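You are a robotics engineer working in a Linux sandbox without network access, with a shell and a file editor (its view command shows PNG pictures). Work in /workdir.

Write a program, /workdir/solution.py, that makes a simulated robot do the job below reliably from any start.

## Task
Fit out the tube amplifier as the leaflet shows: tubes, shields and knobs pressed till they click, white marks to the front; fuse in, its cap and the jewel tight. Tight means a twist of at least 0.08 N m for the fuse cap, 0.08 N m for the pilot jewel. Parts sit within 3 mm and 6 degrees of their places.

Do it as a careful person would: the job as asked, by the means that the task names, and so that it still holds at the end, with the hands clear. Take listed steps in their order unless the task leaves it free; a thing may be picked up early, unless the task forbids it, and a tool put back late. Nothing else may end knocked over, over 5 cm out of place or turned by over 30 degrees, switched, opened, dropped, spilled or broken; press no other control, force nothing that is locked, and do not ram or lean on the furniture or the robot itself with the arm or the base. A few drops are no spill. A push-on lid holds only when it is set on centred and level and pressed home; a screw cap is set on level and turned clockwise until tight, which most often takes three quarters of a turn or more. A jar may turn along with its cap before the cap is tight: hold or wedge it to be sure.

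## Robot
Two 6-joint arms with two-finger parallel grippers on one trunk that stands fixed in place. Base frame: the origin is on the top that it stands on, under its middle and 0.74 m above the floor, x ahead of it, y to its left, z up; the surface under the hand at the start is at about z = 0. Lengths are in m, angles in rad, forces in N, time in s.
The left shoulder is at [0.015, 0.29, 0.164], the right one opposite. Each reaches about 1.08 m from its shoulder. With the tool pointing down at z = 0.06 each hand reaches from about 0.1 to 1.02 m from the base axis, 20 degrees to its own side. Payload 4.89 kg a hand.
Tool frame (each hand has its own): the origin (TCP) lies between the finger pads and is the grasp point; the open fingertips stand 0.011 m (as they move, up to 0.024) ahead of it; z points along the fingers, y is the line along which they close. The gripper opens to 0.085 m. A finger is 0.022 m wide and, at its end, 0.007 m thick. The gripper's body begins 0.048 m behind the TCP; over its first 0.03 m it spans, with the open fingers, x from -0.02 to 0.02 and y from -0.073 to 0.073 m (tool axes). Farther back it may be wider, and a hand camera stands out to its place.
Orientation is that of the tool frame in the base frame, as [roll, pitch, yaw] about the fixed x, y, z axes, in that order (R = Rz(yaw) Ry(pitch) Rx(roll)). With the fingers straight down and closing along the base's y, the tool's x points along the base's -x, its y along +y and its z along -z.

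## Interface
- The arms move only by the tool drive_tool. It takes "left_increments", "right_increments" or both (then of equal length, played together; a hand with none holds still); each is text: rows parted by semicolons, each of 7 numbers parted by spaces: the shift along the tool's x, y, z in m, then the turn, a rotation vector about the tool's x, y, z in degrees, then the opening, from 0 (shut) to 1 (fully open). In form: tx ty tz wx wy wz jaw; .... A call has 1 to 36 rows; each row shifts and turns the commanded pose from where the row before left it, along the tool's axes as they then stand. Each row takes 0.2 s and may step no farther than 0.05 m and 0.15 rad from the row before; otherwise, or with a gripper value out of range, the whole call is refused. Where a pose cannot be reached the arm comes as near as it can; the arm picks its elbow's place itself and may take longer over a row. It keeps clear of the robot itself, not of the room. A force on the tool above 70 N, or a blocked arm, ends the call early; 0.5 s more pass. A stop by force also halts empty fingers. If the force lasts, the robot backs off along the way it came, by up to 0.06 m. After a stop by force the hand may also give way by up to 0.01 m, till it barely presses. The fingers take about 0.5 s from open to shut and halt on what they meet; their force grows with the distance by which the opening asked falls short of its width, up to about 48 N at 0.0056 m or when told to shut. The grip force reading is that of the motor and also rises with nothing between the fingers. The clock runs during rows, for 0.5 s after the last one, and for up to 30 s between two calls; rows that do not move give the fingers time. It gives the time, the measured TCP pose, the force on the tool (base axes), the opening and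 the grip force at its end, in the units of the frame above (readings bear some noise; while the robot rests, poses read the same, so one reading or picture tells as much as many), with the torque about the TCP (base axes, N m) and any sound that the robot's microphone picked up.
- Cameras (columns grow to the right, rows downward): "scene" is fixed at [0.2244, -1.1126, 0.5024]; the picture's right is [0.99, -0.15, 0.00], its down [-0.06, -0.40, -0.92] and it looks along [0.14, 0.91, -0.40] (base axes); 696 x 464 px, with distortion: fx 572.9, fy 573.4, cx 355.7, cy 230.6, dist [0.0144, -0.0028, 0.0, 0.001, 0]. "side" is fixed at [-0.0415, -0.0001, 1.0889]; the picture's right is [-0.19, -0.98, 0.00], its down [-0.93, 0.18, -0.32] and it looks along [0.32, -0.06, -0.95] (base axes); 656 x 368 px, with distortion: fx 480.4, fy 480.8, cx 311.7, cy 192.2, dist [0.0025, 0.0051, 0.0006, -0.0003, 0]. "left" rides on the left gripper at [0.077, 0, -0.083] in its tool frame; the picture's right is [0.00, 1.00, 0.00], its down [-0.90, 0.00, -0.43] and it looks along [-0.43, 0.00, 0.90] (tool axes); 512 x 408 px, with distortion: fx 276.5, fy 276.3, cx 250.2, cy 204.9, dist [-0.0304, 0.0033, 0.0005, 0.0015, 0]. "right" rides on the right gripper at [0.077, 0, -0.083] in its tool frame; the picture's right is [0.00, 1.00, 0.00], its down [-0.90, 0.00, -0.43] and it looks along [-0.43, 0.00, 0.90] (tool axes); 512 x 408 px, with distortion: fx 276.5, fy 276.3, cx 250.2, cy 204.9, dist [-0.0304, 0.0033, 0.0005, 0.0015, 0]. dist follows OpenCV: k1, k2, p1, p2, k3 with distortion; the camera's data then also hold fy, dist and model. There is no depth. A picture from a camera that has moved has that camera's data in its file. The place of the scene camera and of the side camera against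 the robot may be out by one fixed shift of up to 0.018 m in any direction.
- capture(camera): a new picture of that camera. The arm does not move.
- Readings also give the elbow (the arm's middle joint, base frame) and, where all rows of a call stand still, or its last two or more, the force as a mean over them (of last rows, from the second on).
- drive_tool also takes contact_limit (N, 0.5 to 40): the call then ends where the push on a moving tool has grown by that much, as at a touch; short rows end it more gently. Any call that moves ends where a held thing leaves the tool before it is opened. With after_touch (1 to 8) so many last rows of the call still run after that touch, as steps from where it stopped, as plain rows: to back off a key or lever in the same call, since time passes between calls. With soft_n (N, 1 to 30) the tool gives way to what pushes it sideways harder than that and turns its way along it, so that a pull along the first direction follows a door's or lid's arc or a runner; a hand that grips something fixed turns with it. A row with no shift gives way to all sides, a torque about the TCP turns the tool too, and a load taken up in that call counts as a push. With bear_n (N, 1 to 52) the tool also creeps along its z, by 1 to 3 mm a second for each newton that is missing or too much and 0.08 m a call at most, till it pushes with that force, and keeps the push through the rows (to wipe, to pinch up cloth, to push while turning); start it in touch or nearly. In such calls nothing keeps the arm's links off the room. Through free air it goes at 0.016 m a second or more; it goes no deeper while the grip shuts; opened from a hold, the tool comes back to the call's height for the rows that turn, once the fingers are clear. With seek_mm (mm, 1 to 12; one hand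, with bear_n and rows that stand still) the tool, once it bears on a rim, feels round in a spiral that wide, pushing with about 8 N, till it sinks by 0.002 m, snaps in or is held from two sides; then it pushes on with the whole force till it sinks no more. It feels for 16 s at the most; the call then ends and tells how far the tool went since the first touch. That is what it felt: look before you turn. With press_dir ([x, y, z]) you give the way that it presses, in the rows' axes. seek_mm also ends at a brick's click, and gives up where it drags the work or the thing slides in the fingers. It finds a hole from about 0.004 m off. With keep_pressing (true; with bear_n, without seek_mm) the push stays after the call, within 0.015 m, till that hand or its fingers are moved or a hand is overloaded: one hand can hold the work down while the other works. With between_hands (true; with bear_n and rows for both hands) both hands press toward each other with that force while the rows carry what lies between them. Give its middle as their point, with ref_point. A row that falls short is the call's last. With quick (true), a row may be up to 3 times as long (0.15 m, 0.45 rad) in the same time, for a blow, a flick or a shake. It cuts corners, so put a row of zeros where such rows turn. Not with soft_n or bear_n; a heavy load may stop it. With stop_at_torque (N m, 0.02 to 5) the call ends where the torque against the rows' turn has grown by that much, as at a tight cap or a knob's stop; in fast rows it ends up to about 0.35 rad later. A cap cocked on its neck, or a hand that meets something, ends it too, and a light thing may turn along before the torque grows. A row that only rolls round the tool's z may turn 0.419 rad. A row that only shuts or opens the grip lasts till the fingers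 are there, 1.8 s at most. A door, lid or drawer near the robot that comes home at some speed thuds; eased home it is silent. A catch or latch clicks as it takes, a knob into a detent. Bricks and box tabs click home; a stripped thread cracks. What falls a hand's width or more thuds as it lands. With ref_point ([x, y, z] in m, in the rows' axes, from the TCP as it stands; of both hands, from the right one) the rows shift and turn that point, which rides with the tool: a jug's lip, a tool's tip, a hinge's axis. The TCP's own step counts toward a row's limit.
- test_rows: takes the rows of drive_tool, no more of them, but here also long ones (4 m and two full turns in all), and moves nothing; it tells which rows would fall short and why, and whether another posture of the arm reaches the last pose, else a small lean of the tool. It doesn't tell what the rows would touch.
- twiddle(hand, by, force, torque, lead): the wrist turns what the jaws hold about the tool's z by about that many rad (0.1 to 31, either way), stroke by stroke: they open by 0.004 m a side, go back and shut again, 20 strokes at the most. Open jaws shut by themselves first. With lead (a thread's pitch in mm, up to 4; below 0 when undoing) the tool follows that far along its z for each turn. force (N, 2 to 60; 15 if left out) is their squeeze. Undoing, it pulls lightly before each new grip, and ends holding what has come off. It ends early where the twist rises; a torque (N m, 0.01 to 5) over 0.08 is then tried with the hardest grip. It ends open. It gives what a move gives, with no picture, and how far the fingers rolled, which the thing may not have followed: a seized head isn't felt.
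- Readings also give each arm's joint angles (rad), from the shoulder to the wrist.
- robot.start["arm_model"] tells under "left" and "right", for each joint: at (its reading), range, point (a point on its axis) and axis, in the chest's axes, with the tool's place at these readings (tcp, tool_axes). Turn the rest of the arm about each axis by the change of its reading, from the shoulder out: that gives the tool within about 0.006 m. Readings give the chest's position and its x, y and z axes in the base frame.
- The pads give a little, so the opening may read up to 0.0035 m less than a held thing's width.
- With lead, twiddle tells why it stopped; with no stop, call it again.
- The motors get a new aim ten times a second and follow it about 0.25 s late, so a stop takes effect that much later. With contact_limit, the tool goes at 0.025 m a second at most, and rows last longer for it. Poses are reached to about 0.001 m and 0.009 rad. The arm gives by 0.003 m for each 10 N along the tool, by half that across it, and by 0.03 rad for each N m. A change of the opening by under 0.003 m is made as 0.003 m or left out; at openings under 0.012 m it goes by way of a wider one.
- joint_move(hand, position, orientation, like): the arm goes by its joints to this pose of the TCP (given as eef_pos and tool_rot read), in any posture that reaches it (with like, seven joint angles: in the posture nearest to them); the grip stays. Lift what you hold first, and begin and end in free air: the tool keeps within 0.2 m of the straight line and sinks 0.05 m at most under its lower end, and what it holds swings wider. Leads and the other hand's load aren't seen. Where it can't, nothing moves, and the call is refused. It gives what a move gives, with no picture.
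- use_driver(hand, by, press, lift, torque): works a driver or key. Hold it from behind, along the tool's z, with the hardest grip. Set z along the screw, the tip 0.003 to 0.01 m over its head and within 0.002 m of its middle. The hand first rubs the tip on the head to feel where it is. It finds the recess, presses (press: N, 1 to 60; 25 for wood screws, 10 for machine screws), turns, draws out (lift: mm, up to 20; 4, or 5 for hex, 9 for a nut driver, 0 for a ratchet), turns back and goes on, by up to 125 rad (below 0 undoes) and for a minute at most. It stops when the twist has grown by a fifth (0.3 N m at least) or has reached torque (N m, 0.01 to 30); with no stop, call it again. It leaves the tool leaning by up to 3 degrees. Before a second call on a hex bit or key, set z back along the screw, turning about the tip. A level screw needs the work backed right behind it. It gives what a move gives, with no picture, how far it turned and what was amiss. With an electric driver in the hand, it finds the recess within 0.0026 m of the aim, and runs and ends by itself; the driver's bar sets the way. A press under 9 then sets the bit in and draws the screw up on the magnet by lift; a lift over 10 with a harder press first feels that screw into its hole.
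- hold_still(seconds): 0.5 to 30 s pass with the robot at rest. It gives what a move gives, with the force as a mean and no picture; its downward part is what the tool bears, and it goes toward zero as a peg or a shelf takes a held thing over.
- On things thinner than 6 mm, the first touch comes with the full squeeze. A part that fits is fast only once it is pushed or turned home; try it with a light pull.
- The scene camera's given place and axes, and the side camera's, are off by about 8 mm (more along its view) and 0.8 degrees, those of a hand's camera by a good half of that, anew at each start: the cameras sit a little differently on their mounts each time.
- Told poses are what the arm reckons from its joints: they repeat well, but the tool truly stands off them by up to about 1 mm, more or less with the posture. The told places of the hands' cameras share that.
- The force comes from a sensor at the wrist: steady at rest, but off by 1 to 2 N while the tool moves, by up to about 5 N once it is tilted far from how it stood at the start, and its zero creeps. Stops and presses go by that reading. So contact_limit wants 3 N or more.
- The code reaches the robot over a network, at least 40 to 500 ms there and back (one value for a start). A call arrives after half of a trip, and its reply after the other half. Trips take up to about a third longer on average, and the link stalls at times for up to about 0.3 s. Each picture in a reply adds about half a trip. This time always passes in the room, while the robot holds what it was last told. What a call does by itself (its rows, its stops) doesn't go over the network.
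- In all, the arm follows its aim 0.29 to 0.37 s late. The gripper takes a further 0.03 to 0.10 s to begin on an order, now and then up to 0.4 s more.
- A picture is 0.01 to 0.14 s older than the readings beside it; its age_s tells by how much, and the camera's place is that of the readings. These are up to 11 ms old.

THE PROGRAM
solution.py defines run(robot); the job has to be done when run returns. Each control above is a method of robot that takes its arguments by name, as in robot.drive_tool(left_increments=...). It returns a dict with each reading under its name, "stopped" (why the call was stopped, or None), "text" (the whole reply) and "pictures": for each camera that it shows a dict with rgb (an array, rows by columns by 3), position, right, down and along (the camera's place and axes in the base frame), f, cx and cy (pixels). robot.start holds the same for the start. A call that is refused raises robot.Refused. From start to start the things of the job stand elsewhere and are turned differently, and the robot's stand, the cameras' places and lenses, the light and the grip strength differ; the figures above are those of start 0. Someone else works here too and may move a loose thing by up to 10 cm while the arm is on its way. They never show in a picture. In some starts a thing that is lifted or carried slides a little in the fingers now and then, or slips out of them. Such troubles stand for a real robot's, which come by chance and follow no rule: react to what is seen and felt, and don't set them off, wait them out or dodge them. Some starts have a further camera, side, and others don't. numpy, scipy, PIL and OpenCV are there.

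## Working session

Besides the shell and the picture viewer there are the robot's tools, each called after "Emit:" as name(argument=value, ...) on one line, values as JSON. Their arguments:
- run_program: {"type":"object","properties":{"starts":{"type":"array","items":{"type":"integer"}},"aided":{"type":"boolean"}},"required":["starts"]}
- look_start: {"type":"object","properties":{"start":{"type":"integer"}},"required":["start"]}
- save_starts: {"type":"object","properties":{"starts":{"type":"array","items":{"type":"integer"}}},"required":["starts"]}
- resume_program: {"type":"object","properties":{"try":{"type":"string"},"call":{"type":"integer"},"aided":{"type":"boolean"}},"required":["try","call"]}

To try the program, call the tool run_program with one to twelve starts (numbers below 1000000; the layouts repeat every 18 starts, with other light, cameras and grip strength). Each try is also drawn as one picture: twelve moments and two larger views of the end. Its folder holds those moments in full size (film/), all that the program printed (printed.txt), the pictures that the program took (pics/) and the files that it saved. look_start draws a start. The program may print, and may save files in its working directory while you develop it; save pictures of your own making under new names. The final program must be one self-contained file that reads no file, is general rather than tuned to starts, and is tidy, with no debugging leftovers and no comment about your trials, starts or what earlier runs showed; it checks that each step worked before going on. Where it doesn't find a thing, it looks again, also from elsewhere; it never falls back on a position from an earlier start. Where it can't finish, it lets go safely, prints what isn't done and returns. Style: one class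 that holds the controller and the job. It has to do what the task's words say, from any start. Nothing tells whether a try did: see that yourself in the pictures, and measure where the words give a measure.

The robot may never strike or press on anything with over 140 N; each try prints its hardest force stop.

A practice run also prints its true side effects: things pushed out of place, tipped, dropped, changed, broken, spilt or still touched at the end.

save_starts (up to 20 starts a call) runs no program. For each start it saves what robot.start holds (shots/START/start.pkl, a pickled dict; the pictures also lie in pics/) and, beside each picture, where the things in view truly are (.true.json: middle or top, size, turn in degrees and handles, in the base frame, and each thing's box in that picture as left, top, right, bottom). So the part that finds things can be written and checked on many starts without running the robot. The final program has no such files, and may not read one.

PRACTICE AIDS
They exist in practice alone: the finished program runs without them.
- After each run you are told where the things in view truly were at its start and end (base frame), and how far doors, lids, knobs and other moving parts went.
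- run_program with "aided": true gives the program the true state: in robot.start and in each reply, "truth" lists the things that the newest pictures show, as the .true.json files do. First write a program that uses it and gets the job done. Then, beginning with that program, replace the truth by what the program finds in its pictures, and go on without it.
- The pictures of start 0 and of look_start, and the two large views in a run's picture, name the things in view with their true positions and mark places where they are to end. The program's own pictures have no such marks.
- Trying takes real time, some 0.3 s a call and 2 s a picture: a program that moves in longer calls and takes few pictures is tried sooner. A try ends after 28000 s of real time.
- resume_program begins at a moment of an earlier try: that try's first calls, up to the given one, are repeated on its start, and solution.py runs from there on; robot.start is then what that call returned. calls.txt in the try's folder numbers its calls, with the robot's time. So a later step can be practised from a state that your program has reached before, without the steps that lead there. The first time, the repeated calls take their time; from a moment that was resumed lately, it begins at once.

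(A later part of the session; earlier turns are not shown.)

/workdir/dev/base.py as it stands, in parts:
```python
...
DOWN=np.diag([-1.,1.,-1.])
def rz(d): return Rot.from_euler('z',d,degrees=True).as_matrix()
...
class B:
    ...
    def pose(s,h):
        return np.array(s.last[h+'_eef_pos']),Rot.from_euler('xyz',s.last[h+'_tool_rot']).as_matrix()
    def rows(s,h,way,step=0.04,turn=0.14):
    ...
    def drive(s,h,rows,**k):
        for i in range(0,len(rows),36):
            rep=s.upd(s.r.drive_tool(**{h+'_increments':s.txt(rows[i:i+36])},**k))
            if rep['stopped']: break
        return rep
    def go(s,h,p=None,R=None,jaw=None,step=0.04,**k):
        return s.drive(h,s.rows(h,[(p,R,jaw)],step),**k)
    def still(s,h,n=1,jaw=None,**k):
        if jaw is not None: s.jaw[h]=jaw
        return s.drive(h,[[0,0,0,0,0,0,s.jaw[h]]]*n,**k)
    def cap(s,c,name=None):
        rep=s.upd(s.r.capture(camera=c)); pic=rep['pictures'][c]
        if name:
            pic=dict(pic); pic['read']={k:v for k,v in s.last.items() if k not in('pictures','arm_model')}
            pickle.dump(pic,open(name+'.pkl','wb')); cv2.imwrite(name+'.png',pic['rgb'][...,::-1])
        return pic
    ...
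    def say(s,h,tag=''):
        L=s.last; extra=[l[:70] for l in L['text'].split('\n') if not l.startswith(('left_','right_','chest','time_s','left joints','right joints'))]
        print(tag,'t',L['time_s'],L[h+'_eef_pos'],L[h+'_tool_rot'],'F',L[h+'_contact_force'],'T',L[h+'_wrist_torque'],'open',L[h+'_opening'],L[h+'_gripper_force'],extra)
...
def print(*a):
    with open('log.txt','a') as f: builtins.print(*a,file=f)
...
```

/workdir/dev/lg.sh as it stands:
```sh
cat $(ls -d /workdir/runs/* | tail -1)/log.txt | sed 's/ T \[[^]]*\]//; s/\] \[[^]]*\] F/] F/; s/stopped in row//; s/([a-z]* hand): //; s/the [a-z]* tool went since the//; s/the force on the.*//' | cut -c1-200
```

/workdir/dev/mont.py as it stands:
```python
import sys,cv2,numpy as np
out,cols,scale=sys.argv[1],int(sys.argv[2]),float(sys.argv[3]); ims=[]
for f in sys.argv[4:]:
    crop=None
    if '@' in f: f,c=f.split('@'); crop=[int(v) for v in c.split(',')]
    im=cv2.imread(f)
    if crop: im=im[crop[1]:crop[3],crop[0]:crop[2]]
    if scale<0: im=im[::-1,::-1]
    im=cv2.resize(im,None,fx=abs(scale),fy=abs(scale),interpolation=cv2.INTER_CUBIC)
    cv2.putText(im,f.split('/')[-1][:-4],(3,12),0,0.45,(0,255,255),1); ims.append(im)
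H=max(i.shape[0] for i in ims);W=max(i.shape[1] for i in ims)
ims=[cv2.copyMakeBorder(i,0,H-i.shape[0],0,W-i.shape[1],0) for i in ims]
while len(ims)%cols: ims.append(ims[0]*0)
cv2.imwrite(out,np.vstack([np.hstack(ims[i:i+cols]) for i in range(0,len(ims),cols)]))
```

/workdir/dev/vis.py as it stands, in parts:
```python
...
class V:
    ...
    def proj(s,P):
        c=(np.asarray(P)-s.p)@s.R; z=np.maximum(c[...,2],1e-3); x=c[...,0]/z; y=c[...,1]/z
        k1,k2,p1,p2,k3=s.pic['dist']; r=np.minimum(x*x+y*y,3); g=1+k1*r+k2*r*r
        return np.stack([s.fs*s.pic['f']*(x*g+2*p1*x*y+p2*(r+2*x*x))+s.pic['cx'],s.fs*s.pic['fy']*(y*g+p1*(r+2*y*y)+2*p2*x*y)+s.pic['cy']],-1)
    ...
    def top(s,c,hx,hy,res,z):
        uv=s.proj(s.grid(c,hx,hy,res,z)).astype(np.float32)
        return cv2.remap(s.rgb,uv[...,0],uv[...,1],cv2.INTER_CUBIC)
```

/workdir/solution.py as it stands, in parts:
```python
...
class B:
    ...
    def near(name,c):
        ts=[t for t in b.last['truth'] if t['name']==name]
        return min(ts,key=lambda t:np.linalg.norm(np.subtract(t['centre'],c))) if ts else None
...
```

View /tmp/m2.png

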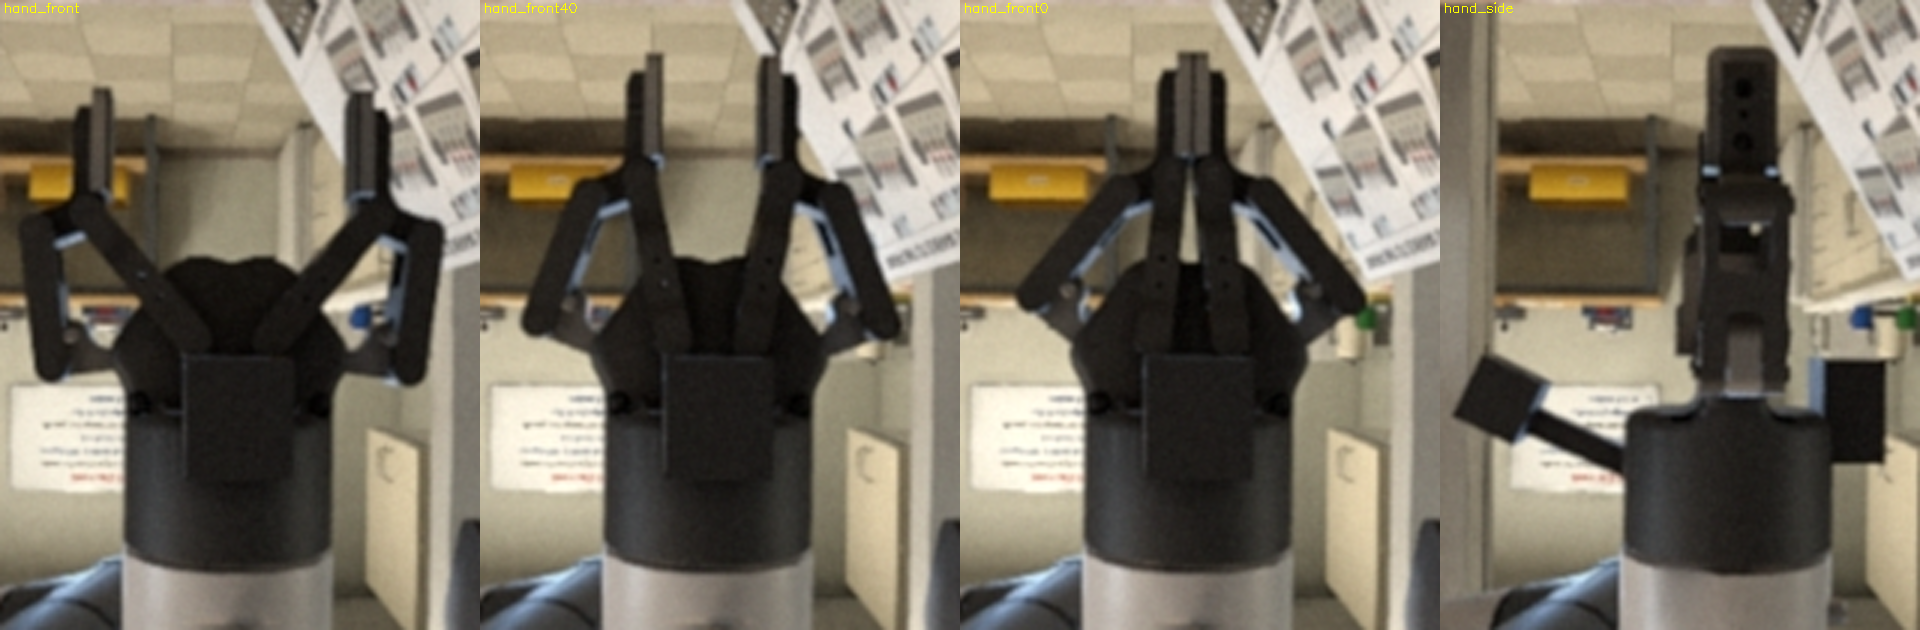

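```bash
cd /workdir
cat > dev/e13.py <<'EOF'
def truth(b,name,near=None,cam='side'):
    if cam: b.cap(cam)
    ts=[t for t in b.last['truth'] if t['name']==name]
    if near is not None: ts.sort(key=lambda t:np.linalg.norm(np.array(t['centre'][:2])-near[:2]))
    return ts
def run(robot):
    b=B(robot); T0=robot.start['truth']
    o=np.array([t for t in T0 if t['name']=='rectifier tube'][0]['centre'])*[1,1,0]
    A=o+[0.05,-0.305,0]; Z=0.24
    def park(h):
        sg=1 if h=='left' else -1; p,R=b.pose(h); b.drive(h,b.rows(h,[([p[0],p[1],0.38],None,1),([0.45,sg*0.62,0.38],DOWN,1)]))
    park('left'); park('right')
    def over(c,z,R,jaw=None):
        p,_=b.pose(h); b.drive(h,b.rows(h,[([p[0],p[1],Z],None,None),([c[0],c[1],Z],R,jaw),([c[0],c[1],z],R,None)]))
    def pick(name,c,zg,w):
        t=truth(b,name,c,'side')[0]; c=t['centre']; R=rz(t['yaw']+90)@DOWN; over(c,zg+0.05,R,(w+0.016)/0.085)
        b.go(h,[c[0],c[1],zg],R,step=0.01); b.still(h,1,0); b.say(h,name+' grip'); b.go(h,[c[0],c[1],zg+0.03],R,step=0.01)
    def show(name,s):
        t=truth(b,name,s,h)[0]; print('   ',t['centre'],t['yaw'],t['tilt'],t['foot_top_z'])
    def put(name,s,zh,zin,e,w,tag):
        R=rz(e)@DOWN; over(s,zh,R); b.cap(h,'hover'+tag); b.go(h,[s[0],s[1],zh-0.05],R,step=0.003,contact_limit=4); b.say(h,' touch')
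        if b.pose(h)[0][2]>zin+0.003: b.still(h,2,bear_n=8,seek_mm=3); b.say(h,' seek'); show(name,s)
        if b.pose(h)[0][2]>zin+0.003:
            for k in range(int(abs(e)/4)+1):
                b.drive(h,[[0,0,0,0,0,np.sign(e)*1.0,0]]*4,bear_n=6); b.say(h,' twist')
                if b.pose(h)[0][2]<zin+0.003: break
            show(name,s)
        r=b.still(h,10,bear_n=27); b.say(h,' bear'); show(name,s)
        b.still(h,2,(w+0.008)/0.085); q,R=b.pose(h); b.go(h,q+[0,0,0.07],R); show(name,s); b.cap(h,'done'+tag)
    h='left'
    for k,(name,zg,e) in enumerate((('rectifier tube',0.08,7),('power tube',0.095,-14),('power tube',0.095,22))):
        print(name,e); pick(name,o+[0.065*k,0,0],zg,0.03); put(name,A+[0.056,0.056-0.056*k,0],zg+0.085,zg+0.054,e,0.03,'t%d'%k)
    park('left'); h='right'
    for k,(c,e) in enumerate((([0.05,-0.605,0],8),([-0.011,-0.605,0],-16),([-0.035,-0.53,0],40))):
        name='amplifier knob'; print(name,e); pick(name,o+c,0.041,0.028); put(name,A+[-0.06,0.093-0.062*k,0],0.125,0.099,e,0.021,'k%d'%k)
    s=A+[-0.06,0.093,0]; over(s,0.12,DOWN,0.4); b.go(h,[s[0],s[1],0.098],DOWN,step=0.01); b.still(h,1,0); b.say(h,'regrip')
    for k in range(3): b.drive(h,[[0,0,0,0,0,2,0]]*2,stop_at_torque=0.1); b.say(h,' turn'); show('amplifier knob',s)
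    b.still(h,2,0.4); b.go(h,[s[0],s[1],0.17],DOWN); show('amplifier knob',s)
EOF
cat dev/base.py dev/e13.py > solution.py
```

```text
(no output)
```

Emit:
run_program(starts=[33], aided=true)

```text
start 33: the program ran to its end; ended at 190 s after 110 calls; force stops 0; side effects: none; picture: runs/019_start33/film.png
truly, at the start (base frame, m): rectifier tube middle [0.31, 0.405, 0.052], turned -40.0 degrees; power tube middle [0.44, 0.405, 0.06], turned -150.0 degrees; power tube middle [0.375, 0.405, 0.06], turned -65.0 degrees; preamp tube middle [0.44, 0.335, 0.04], turned -90.0 degrees; tube shield middle [0.475, -0.125, 0.04], turned -90.0 degrees; preamp tube middle [0.375, 0.335, 0.04], turned -90.0 degrees; tube shield middle [0.412, -0.138, 0.027], turned -86.0 degrees; preamp tube middle [0.31, 0.335, 0.04], turned -90.0 degrees; tube shield middle [0.329, -0.136, 0.027], turned 89.0 degrees; fuse cap middle [0.437, -0.228, 0.025], turned -67.0 degrees; pilot jewel middle [0.388, -0.296, 0.01], turned 80.0 degrees; amplifier knob middle [0.275, -0.125, 0.022], turned -55.0 degrees; amplifier knob middle [0.36, -0.2, 0.022], turned -140.0 degrees; amplifier knob middle [0.299, -0.2, 0.022], turned -20.0 degrees; amplifier knob middle [0.238, -0.2, 0.022], turned -110.0 degrees; amplifier leaflet middle [0.635, -0.29, 0.133], turned -90.0 degrees
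truly, at the end (base frame, m): glass fuse middle [0.245, 0.335, 0.028], turned -90.0 degrees; rectifier tube middle [0.416, 0.156, 0.105], turned -83.0 degrees; power tube middle [0.416, 0.044, 0.113], turned -84.0 degrees; power tube middle [0.416, 0.1, 0.113], turned -104.0 degrees; preamp tube middle [0.44, 0.335, 0.04], turned -90.0 degrees; tube shield middle [0.475, -0.125, 0.04], turned -90.0 degrees; preamp tube middle [0.375, 0.335, 0.04], turned -90.0 degrees; tube shield middle [0.423, -0.137, 0.027], turned 3.0 degrees; preamp tube middle [0.31, 0.335, 0.04], turned -90.0 degrees; tube shield middle [0.34, -0.136, 0.027], turned 0.0 degrees; fuse cap middle [0.437, -0.228, 0.025], turned -67.0 degrees; pilot jewel middle [0.388, -0.296, 0.01], turned 80.0 degrees; amplifier knob middle [0.3, 0.07, 0.08], turned -50.0 degrees; amplifier knob middle [0.3, 0.193, 0.079], turned -88.0 degrees; amplifier knob middle [0.3, 0.132, 0.08], turned -106.0 degrees; amplifier knob middle [0.238, -0.2, 0.022], turned -110.0 degrees
```

```bash
cd /workdir; cat $(ls -d runs/* | tail -1)/log.txt | sed 's/stopped in row//; s/([a-z]* hand): //; s/the [a-z]* tool went since the//; s/the force on the.*//' | cut -c1-240
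```

```text
rectifier tube 7
rectifier tube grip t 14.1 [0.3099, 0.4054, 0.0807] [-3.14, 0.003, -2.274] F [-1.3, -0.8, 3.7] T [0.08, 0.03, 0.0] open 0.0287 46.6 []
 touch t 22.3 [0.4169, 0.1559, 0.1345] [3.141, -0.003, -3.021] F [0.1, -1.0, 1.5] T [0.13, -0.02, 0.01] open 0.0287 47.1 [' 13 
 bear t 25.1 [0.4167, 0.1559, 0.1335] [3.141, -0.003, -3.021] F [-5.2, 2.0, 25.5] T [0.15, 0.23, 0.01] open 0.0287 47.0 ['heard: snap']
    [0.416, 0.156, 0.105] -83.0 0 [0.067, 0.143]
    [0.416, 0.156, 0.105] -83.0 0 [0.067, 0.143]
power tube -14
power tube grip t 35.9 [0.3748, 0.4046, 0.0946] [3.141, 0.0, -2.702] F [-0.4, -0.3, 0.3] T [0.03, -0.03, -0.01] open 0.0299 46.6 []
 touch t 43.8 [0.4157, 0.1, 0.1575] [-3.14, 0.0, 2.894] F [-0.3, -0.6, 1.5] T [0.05, -0.09, 0.0] open 0.0299 46.6 [' 10 
 seek t 47.5 [0.4154, 0.1005, 0.1484] [-3.131, 0.01, 2.894] F [0.2, -1.2, 1.7] T [0.14, 0.02, 0.0] open 0.0299 46.7 [' first touch: [-0.0003, 0.0004, -0.009]', ' 2 it sank and bears again, or is held from']
    [0.416, 0.1, 0.114] -104.0 1 [0.068, 0.16]
 bear t 50.5 [0.4158, 0.0999, 0.1473] [-3.135, 0.009, 2.897] F [-5.6, 2.8, 25.1] T [0.22, 0.27, 0.12] open 0.0299 46.1 ['heard: snap']
    [0.416, 0.1, 0.113] -104.0 0 [0.067, 0.159]
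    [0.416, 0.1, 0.113] -104.0 0 [0.067, 0.159]
power tube 22
power tube grip t 60.9 [0.4401, 0.405, 0.0957] [3.138, 0.0, 2.091] F [0.0, -0.3, 1.2] T [0.05, -0.01, 0.01] open 0.0299 47.2 []
 touch t 69.0 [0.4158, 0.0439, 0.1586] [-3.14, 0.003, -2.76] F [-0.1, -0.5, 0.8] T [0.05, -0.06, 0.01] open 0.0299 46.9 [' 9 
 seek t 86.4 [0.4152, 0.0474, 0.1583] [-3.098, 0.012, -2.745] F [6.0, -4.1, 7.1] T [-0.22, -0.34, 0.02] open 0.0299 46.9 [' first touch: [-0.0007, 0.0036, -0.0003]']
    [0.416, 0.046, 0.123] -67.0 3 [0.076, 0.17]
 twist t 88.3 [0.4142, 0.0469, 0.1584] [-3.103, 0.021, -2.834] F [5.9, -4.2, 6.8] T [-0.27, -0.48, 0.05] open 0.0299 47.0 []
 twist t 89.9 [0.4145, 0.0472, 0.1571] [-3.101, 0.023, -2.899] F [6.5, -6.7, 1.2] T [-0.43, -0.51, 0.02] open 0.0299 47.1 []
 twist t 91.5 [0.4149, 0.0471, 0.1527] [-3.105, 0.017, -2.974] F [5.3, -6.9, 0.7] T [-0.41, -0.35, 0.04] open 0.0299 46.5 []
 twist t 93.1 [0.4147, 0.0468, 0.1498] [-3.107, 0.017, -3.044] F [4.9, -6.7, 3.4] T [-0.38, -0.31, 0.02] open 0.0299 47.4 []
    [0.416, 0.046, 0.114] -84.0 2 [0.068, 0.161]
 bear t 96.2 [0.4151, 0.0445, 0.1478] [-3.115, 0.017, -3.046] F [3.6, -12.7, 24.1] T [0.16, -0.19, -0.16] open 0.0299 47.3 ['heard: snap']
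    [0.416, 0.044, 0.113] -84.0 0 [0.067, 0.159]
    [0.416, 0.044, 0.113] -84.0 0 [0.067, 0.159]
amplifier knob 8
amplifier knob grip t 113.1 [0.3605, -0.2004, 0.0409] [3.141, 0.0, 2.272] F [-0.4, -0.3, 0.8] T [0.05, -0.03, 0.02] open 0.0209 46.7 []
 touch t 122.2 [0.3003, 0.1935, 0.0994] [3.142, -0.002, -3.002] F [0.0, 0.1, 1.1] T [0.03, -0.02, 0.03] open 0.0209 46.3 [' 11 
 bear t 124.9 [0.3004, 0.1937, 0.0981] [3.142, 0.0, -3.002] F [-4.2, -7.3, 27.4] T [-0.12, 0.1, 0.02] open 0.0209 46.7 ['heard: snap']
    [0.3, 0.193, 0.079] -82.0 0 [0.069, 0.088]
    [0.3, 0.193, 0.079] -82.0 0 [0.069, 0.088]
amplifier knob -16
amplifier knob grip t 137.1 [0.2996, -0.1994, 0.0414] [-3.138, 0.002, -1.922] F [-0.1, -0.9, 0.8] T [0.11, 0.0, 0.02] open 0.0209 46.9 []
 touch t 145.6 [0.2995, 0.1314, 0.109] [-3.14, -0.003, 2.862] F [0.4, -0.7, 0.2] T [0.04, -0.05, 0.01] open 0.0209 47.2 [' 8 
 seek t 148.2 [0.2999, 0.1317, 0.0999] [-3.142, 0.0, 2.864] F [0.3, -0.4, 1.5] T [0.03, 0.04, 0.04] open 0.0209 47.2 [' first touch: [0.0001, 0.0001, -0.0085]', ' 2 it sank and bears again, or is held fro']
    [0.3, 0.132, 0.08] -106.0 1 [0.07, 0.09]
 bear t 151.2 [0.3003, 0.1319, 0.0996] [-3.142, -0.001, 2.864] F [-4.2, -6.5, 26.0] T [-0.16, 0.17, 0.03] open 0.0209 47.0 []
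    [0.3, 0.132, 0.08] -106.0 0 [0.07, 0.089]
    [0.3, 0.132, 0.08] -106.0 0 [0.07, 0.089]
amplifier knob 40
amplifier knob grip t 162.3 [0.2752, -0.1247, 0.0409] [-3.14, 0.002, -2.536] F [0.0, 0.0, 0.4] T [-0.02, 0.02, 0.02] open 0.0209 46.5 []
 touch t 170.5 [0.3002, 0.0699, 0.0991] [3.14, 0.003, -2.445] F [-0.1, -0.4, 1.4] T [0.05, 0.0, 0.03] open 0.0209 46.7 [' 11 
 bear t 173.3 [0.3002, 0.07, 0.0989] [-3.141, 0.005, -2.445] F [-4.9, -6.0, 25.3] T [-0.12, 0.08, 0.03] open 0.0209 46.2 []
    [0.3, 0.07, 0.08] -50.0 0 [0.07, 0.089]
    [0.3, 0.07, 0.08] -50.0 0 [0.07, 0.089]
regrip t 183.0 [0.2999, 0.1936, 0.0981] [3.14, -0.002, -3.14] F [0.3, 2.6, 0.3] T [0.18, -0.03, 0.02] open 0.0203 46.3 []
 turn t 184.1 [0.2999, 0.1936, 0.0981] [3.14, -0.001, 3.116] F [0.0, 0.4, 0.6] T [0.01, 0.01, -0.03] open 0.0203 46.7 [' 2 the torque grew by the amount asked; th']
    [0.3, 0.193, 0.079] -84.0 0 [0.069, 0.088]
 turn t 185.5 [0.2999, 0.1936, 0.0981] [3.141, -0.002, 3.084] F [0.1, -0.2, 0.5] T [0.05, 0.02, -0.01] open 0.0203 46.8 [' 2 the torque grew by the amount asked; th']
    [0.3, 0.193, 0.079] -85.0 0 [0.069, 0.088]
 turn t 187.0 [0.2999, 0.1936, 0.0981] [-3.141, -0.002, 3.039] F [-0.1, -0.6, 0.2] T [0.09, 0.01, -0.01] open 0.0203 47.2 [' 2 the torque grew by the amount asked; th']
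    [0.3, 0.193, 0.079] -88.0 0 [0.069, 0.088]
    [0.3, 0.193, 0.079] -88.0 0 [0.069, 0.088]
```

```bash
cd /workdir
cd dev; cat > meas.py <<'EOF'
from vis import *
m=pickle.load(open('../runs/004_start7/mount.pkl','rb')); A=np.array([0.31,0.0])
def show(v,z,hx,hy,res,c=(0,0),step=0.01):
    im=np.ascontiguousarray(v.top(A+c,hx,hy,res,z)[...,::-1]); im=np.uint8(255*(im/255.)**0.7)
    for x in np.arange(-0.2,0.21,step):
        i=round((hx+c[0]-x)/res)
        if 0<=i<im.shape[0]: cv2.line(im,(0,i),(12,i),(0,255,255),1); cv2.putText(im,'%d'%round(x*1000),(14,i+4),0,0.35,(0,255,255),1); im[i,::6]=(0,255,255)
    for y in np.arange(-0.4,0.41,step):
        j=round((hy+c[1]-y)/res)
        if 0<=j<im.shape[1]: cv2.putText(im,'%d'%round(y*1000),(j-10,10),0,0.35,(0,255,255),1); im[::6,j]=(0,255,255)
    return im
import sys
for k in range(12):
    v=V(f'../runs/004_start7/left{k}.pkl',m['left']); print(k,(v.p-[*A,0]).round(3),v.R[:,2].round(2))
v=V('../runs/004_start7/left1.pkl',m['left'])
cv2.imwrite('/tmp/m.png',show(v,0.066,0.11,0.19,0.0002,step=0.02))
EOF
python3 meas.py; python3 mont.py /tmp/m2.png 4 -0.95 $(for k in 0 1 2 3 4 5 6 7 8 9 10 11; do echo ../runs/004_start7/left$k.png; done)
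```

```text
0 [-0.014  0.011  0.387] [ 0.01  0.01 -1.  ]
1 [-0.111  0.01   0.275] [ 0.43 -0.   -0.9 ]
2 [-0.065 -0.081  0.274] [ 0.21  0.37 -0.91]
3 [ 0.022 -0.092  0.274] [-0.15  0.4  -0.9 ]
4 [-0.015  0.005  0.298] [ 0.    0.01 -1.  ]
5 [-0.007  0.01   0.298] [ 0.  0. -1.]
6 [0.03  0.102 0.274] [-0.14 -0.4  -0.9 ]
7 [-0.058  0.098  0.273] [ 0.22 -0.37 -0.9 ]
8 [-0.151  0.009  0.224] [ 0.65  0.01 -0.76]
9 [-0.091  0.09   0.229] [ 0.43  0.   -0.9 ]
10 [-0.091 -0.071  0.228] [ 0.43  0.01 -0.9 ]
11 [-0.012  0.011  0.248] [ 0.01  0.   -1.  ]
```

View /tmp/m.png

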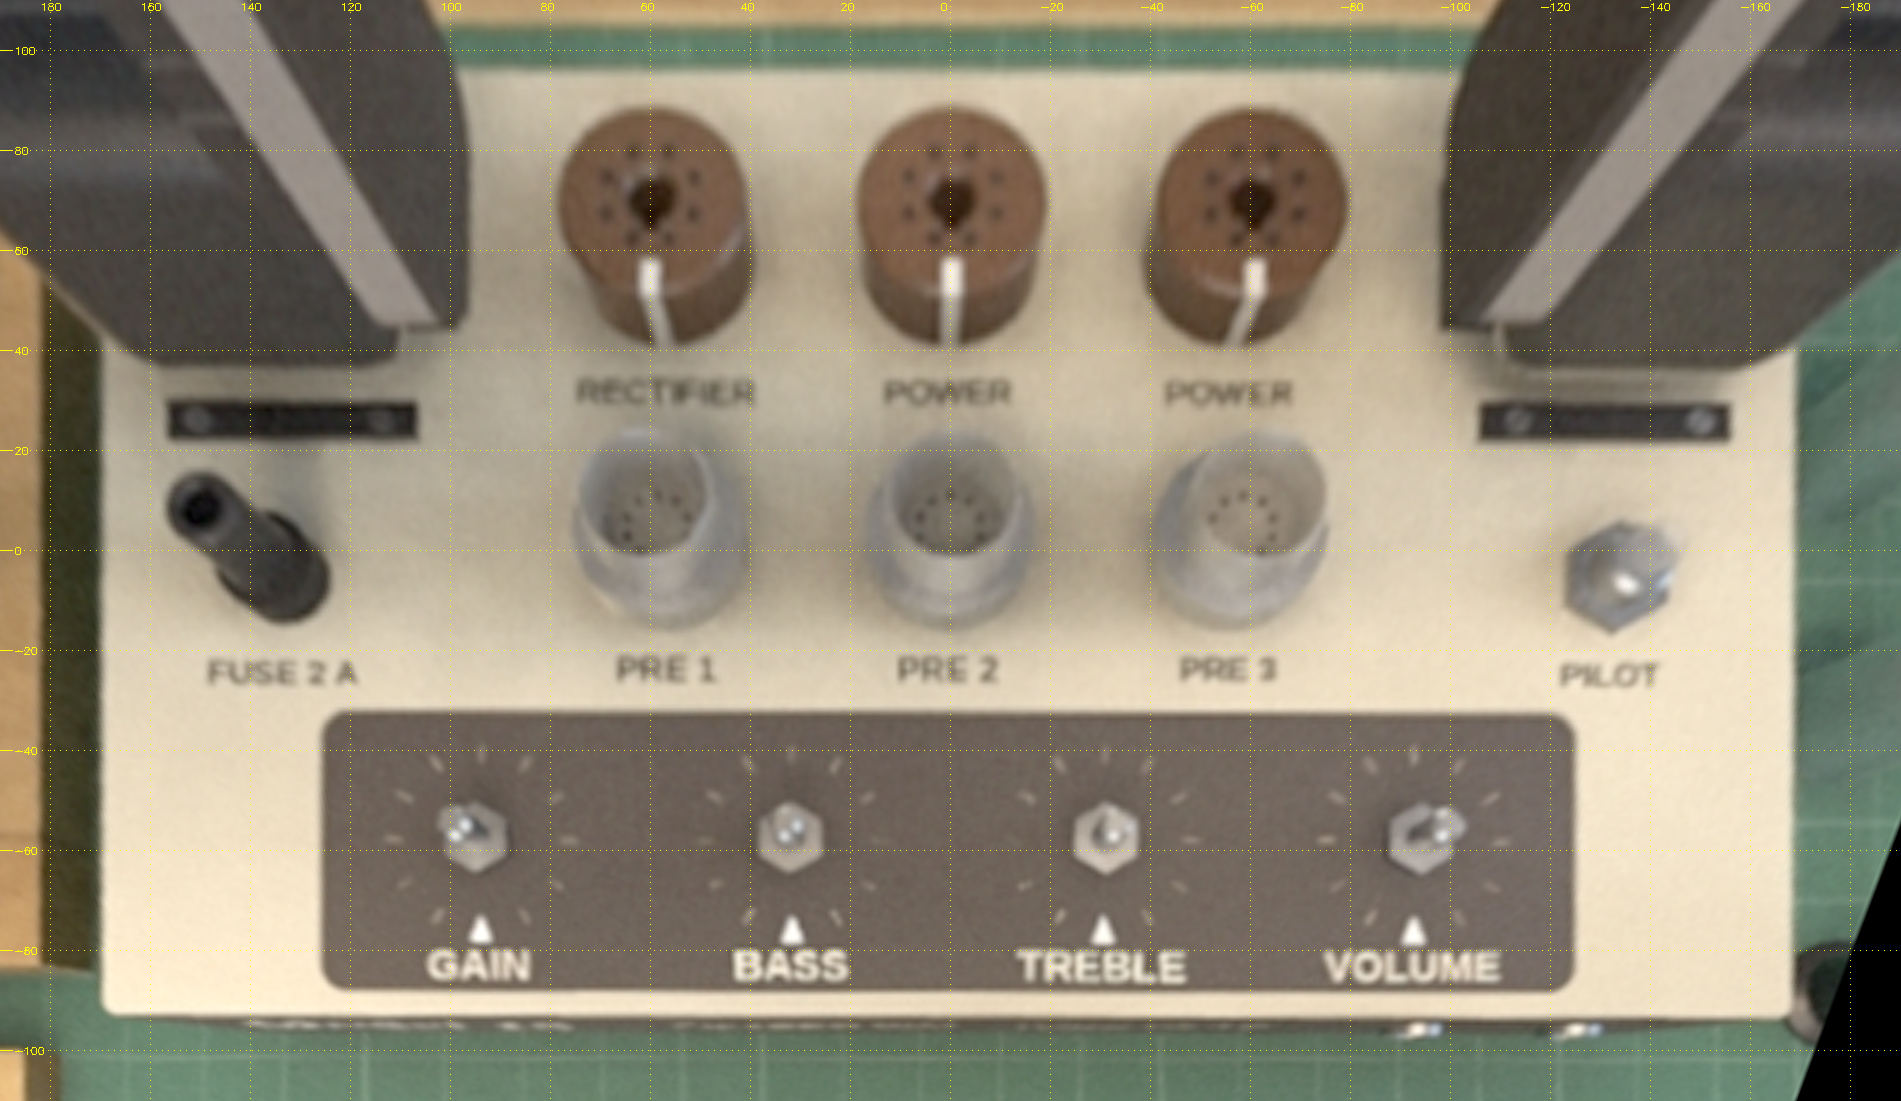

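View /tmp/m2.png

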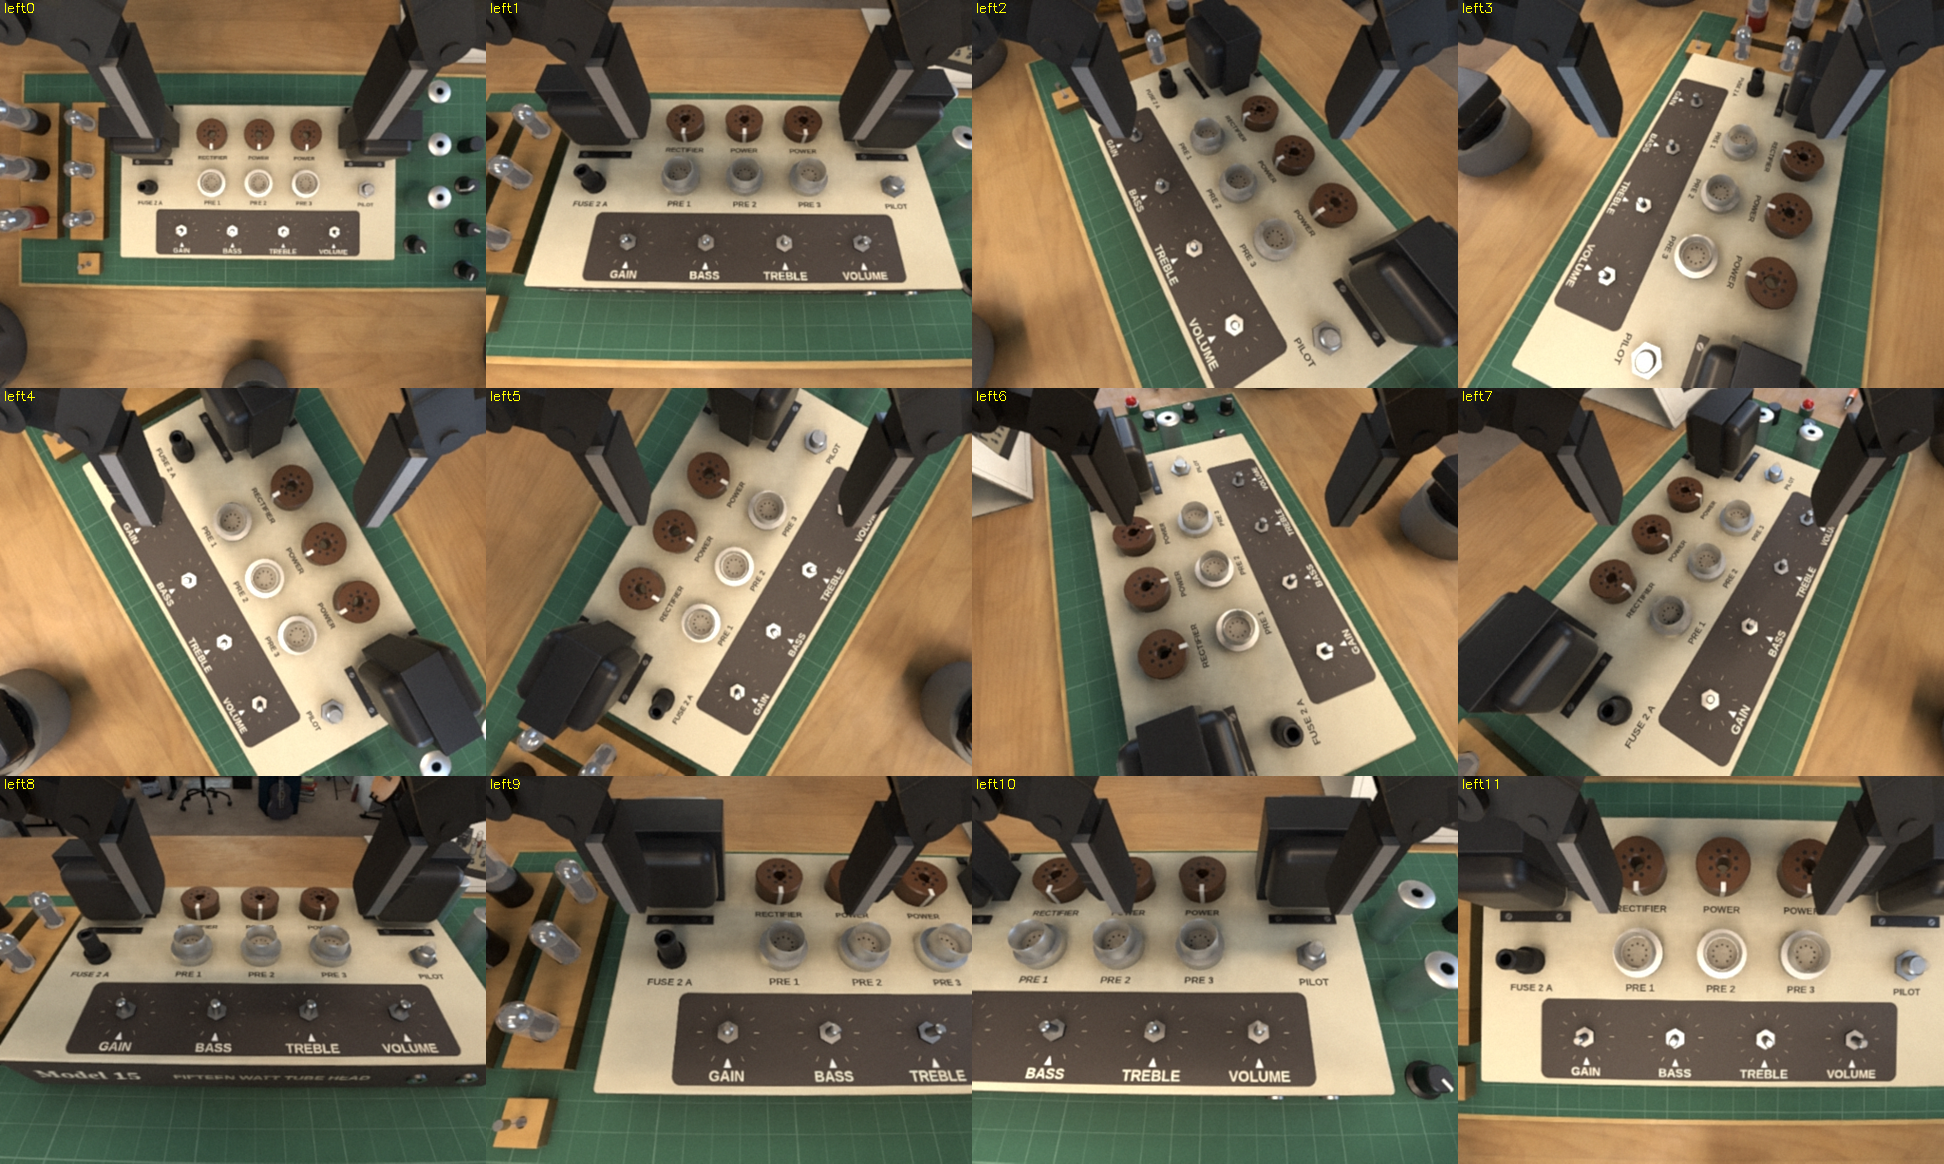

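```bash
cd /workdir/dev; cat > meas2.py <<'EOF'
from vis import *
m=pickle.load(open('../runs/004_start7/mount.pkl','rb')); A=np.array([0.3115,0.0,0])
def box(v,im,x0,x1,y0,y1,z0,z1,col=(0,255,255)):
    P=np.array([[x,y,z] for x in(x0,x1) for y in(y0,y1) for z in(z0,z1)])+A; uv=(v.proj(P)+0.5)*3-0.5
    for i in range(8):
        for j in range(i):
            if bin(i^j).count('1')==1: cv2.line(im,tuple(uv[i].round().astype(int)),tuple(uv[j].round().astype(int)),col,1)
out=[]
for k,crop in ((7,(0,200,260,408)),(2,(330,150,512,408)),(9,(0,0,300,408)),(0,(0,50,200,330))):
    v=V(f'../runs/004_start7/left{k}.pkl',m['left']); im=cv2.resize(np.uint8(255*(v.rgb[...,::-1]/255.)**0.55),None,fx=3,fy=3,interpolation=cv2.INTER_CUBIC)
    for s in(1,-1):
        box(v,im,0.040,0.072,s*0.098,s*0.166,0.066,0.128); box(v,im,0.026,0.086,s*0.104,s*0.160,0.072,0.122,(255,255,0))
    box(v,im,-0.08,0.11,0.279,0.331,0.012,0.028,(0,0,255)); box(v,im,-0.08,0.11,0.212,0.258,0.012,0.028,(0,0,255)); box(v,im,-0.13,-0.10,0.22,0.25,0.012,0.024,(0,0,255))
    box(v,im,-0.155,0.145,-0.345,0.345,0,0.012,(255,0,255))
    c=np.array(crop)*3; out.append(im[c[1]:c[3],c[0]:c[2]])
H=max(i.shape[0] for i in out); cv2.imwrite('/tmp/m.png',cv2.resize(np.hstack([cv2.copyMakeBorder(i,0,H-i.shape[0],0,0,0) for i in out]),None,fx=0.7,fy=0.7,interpolation=cv2.INTER_AREA))
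EOF
python3 meas2.py
```

```text
(no output)
```

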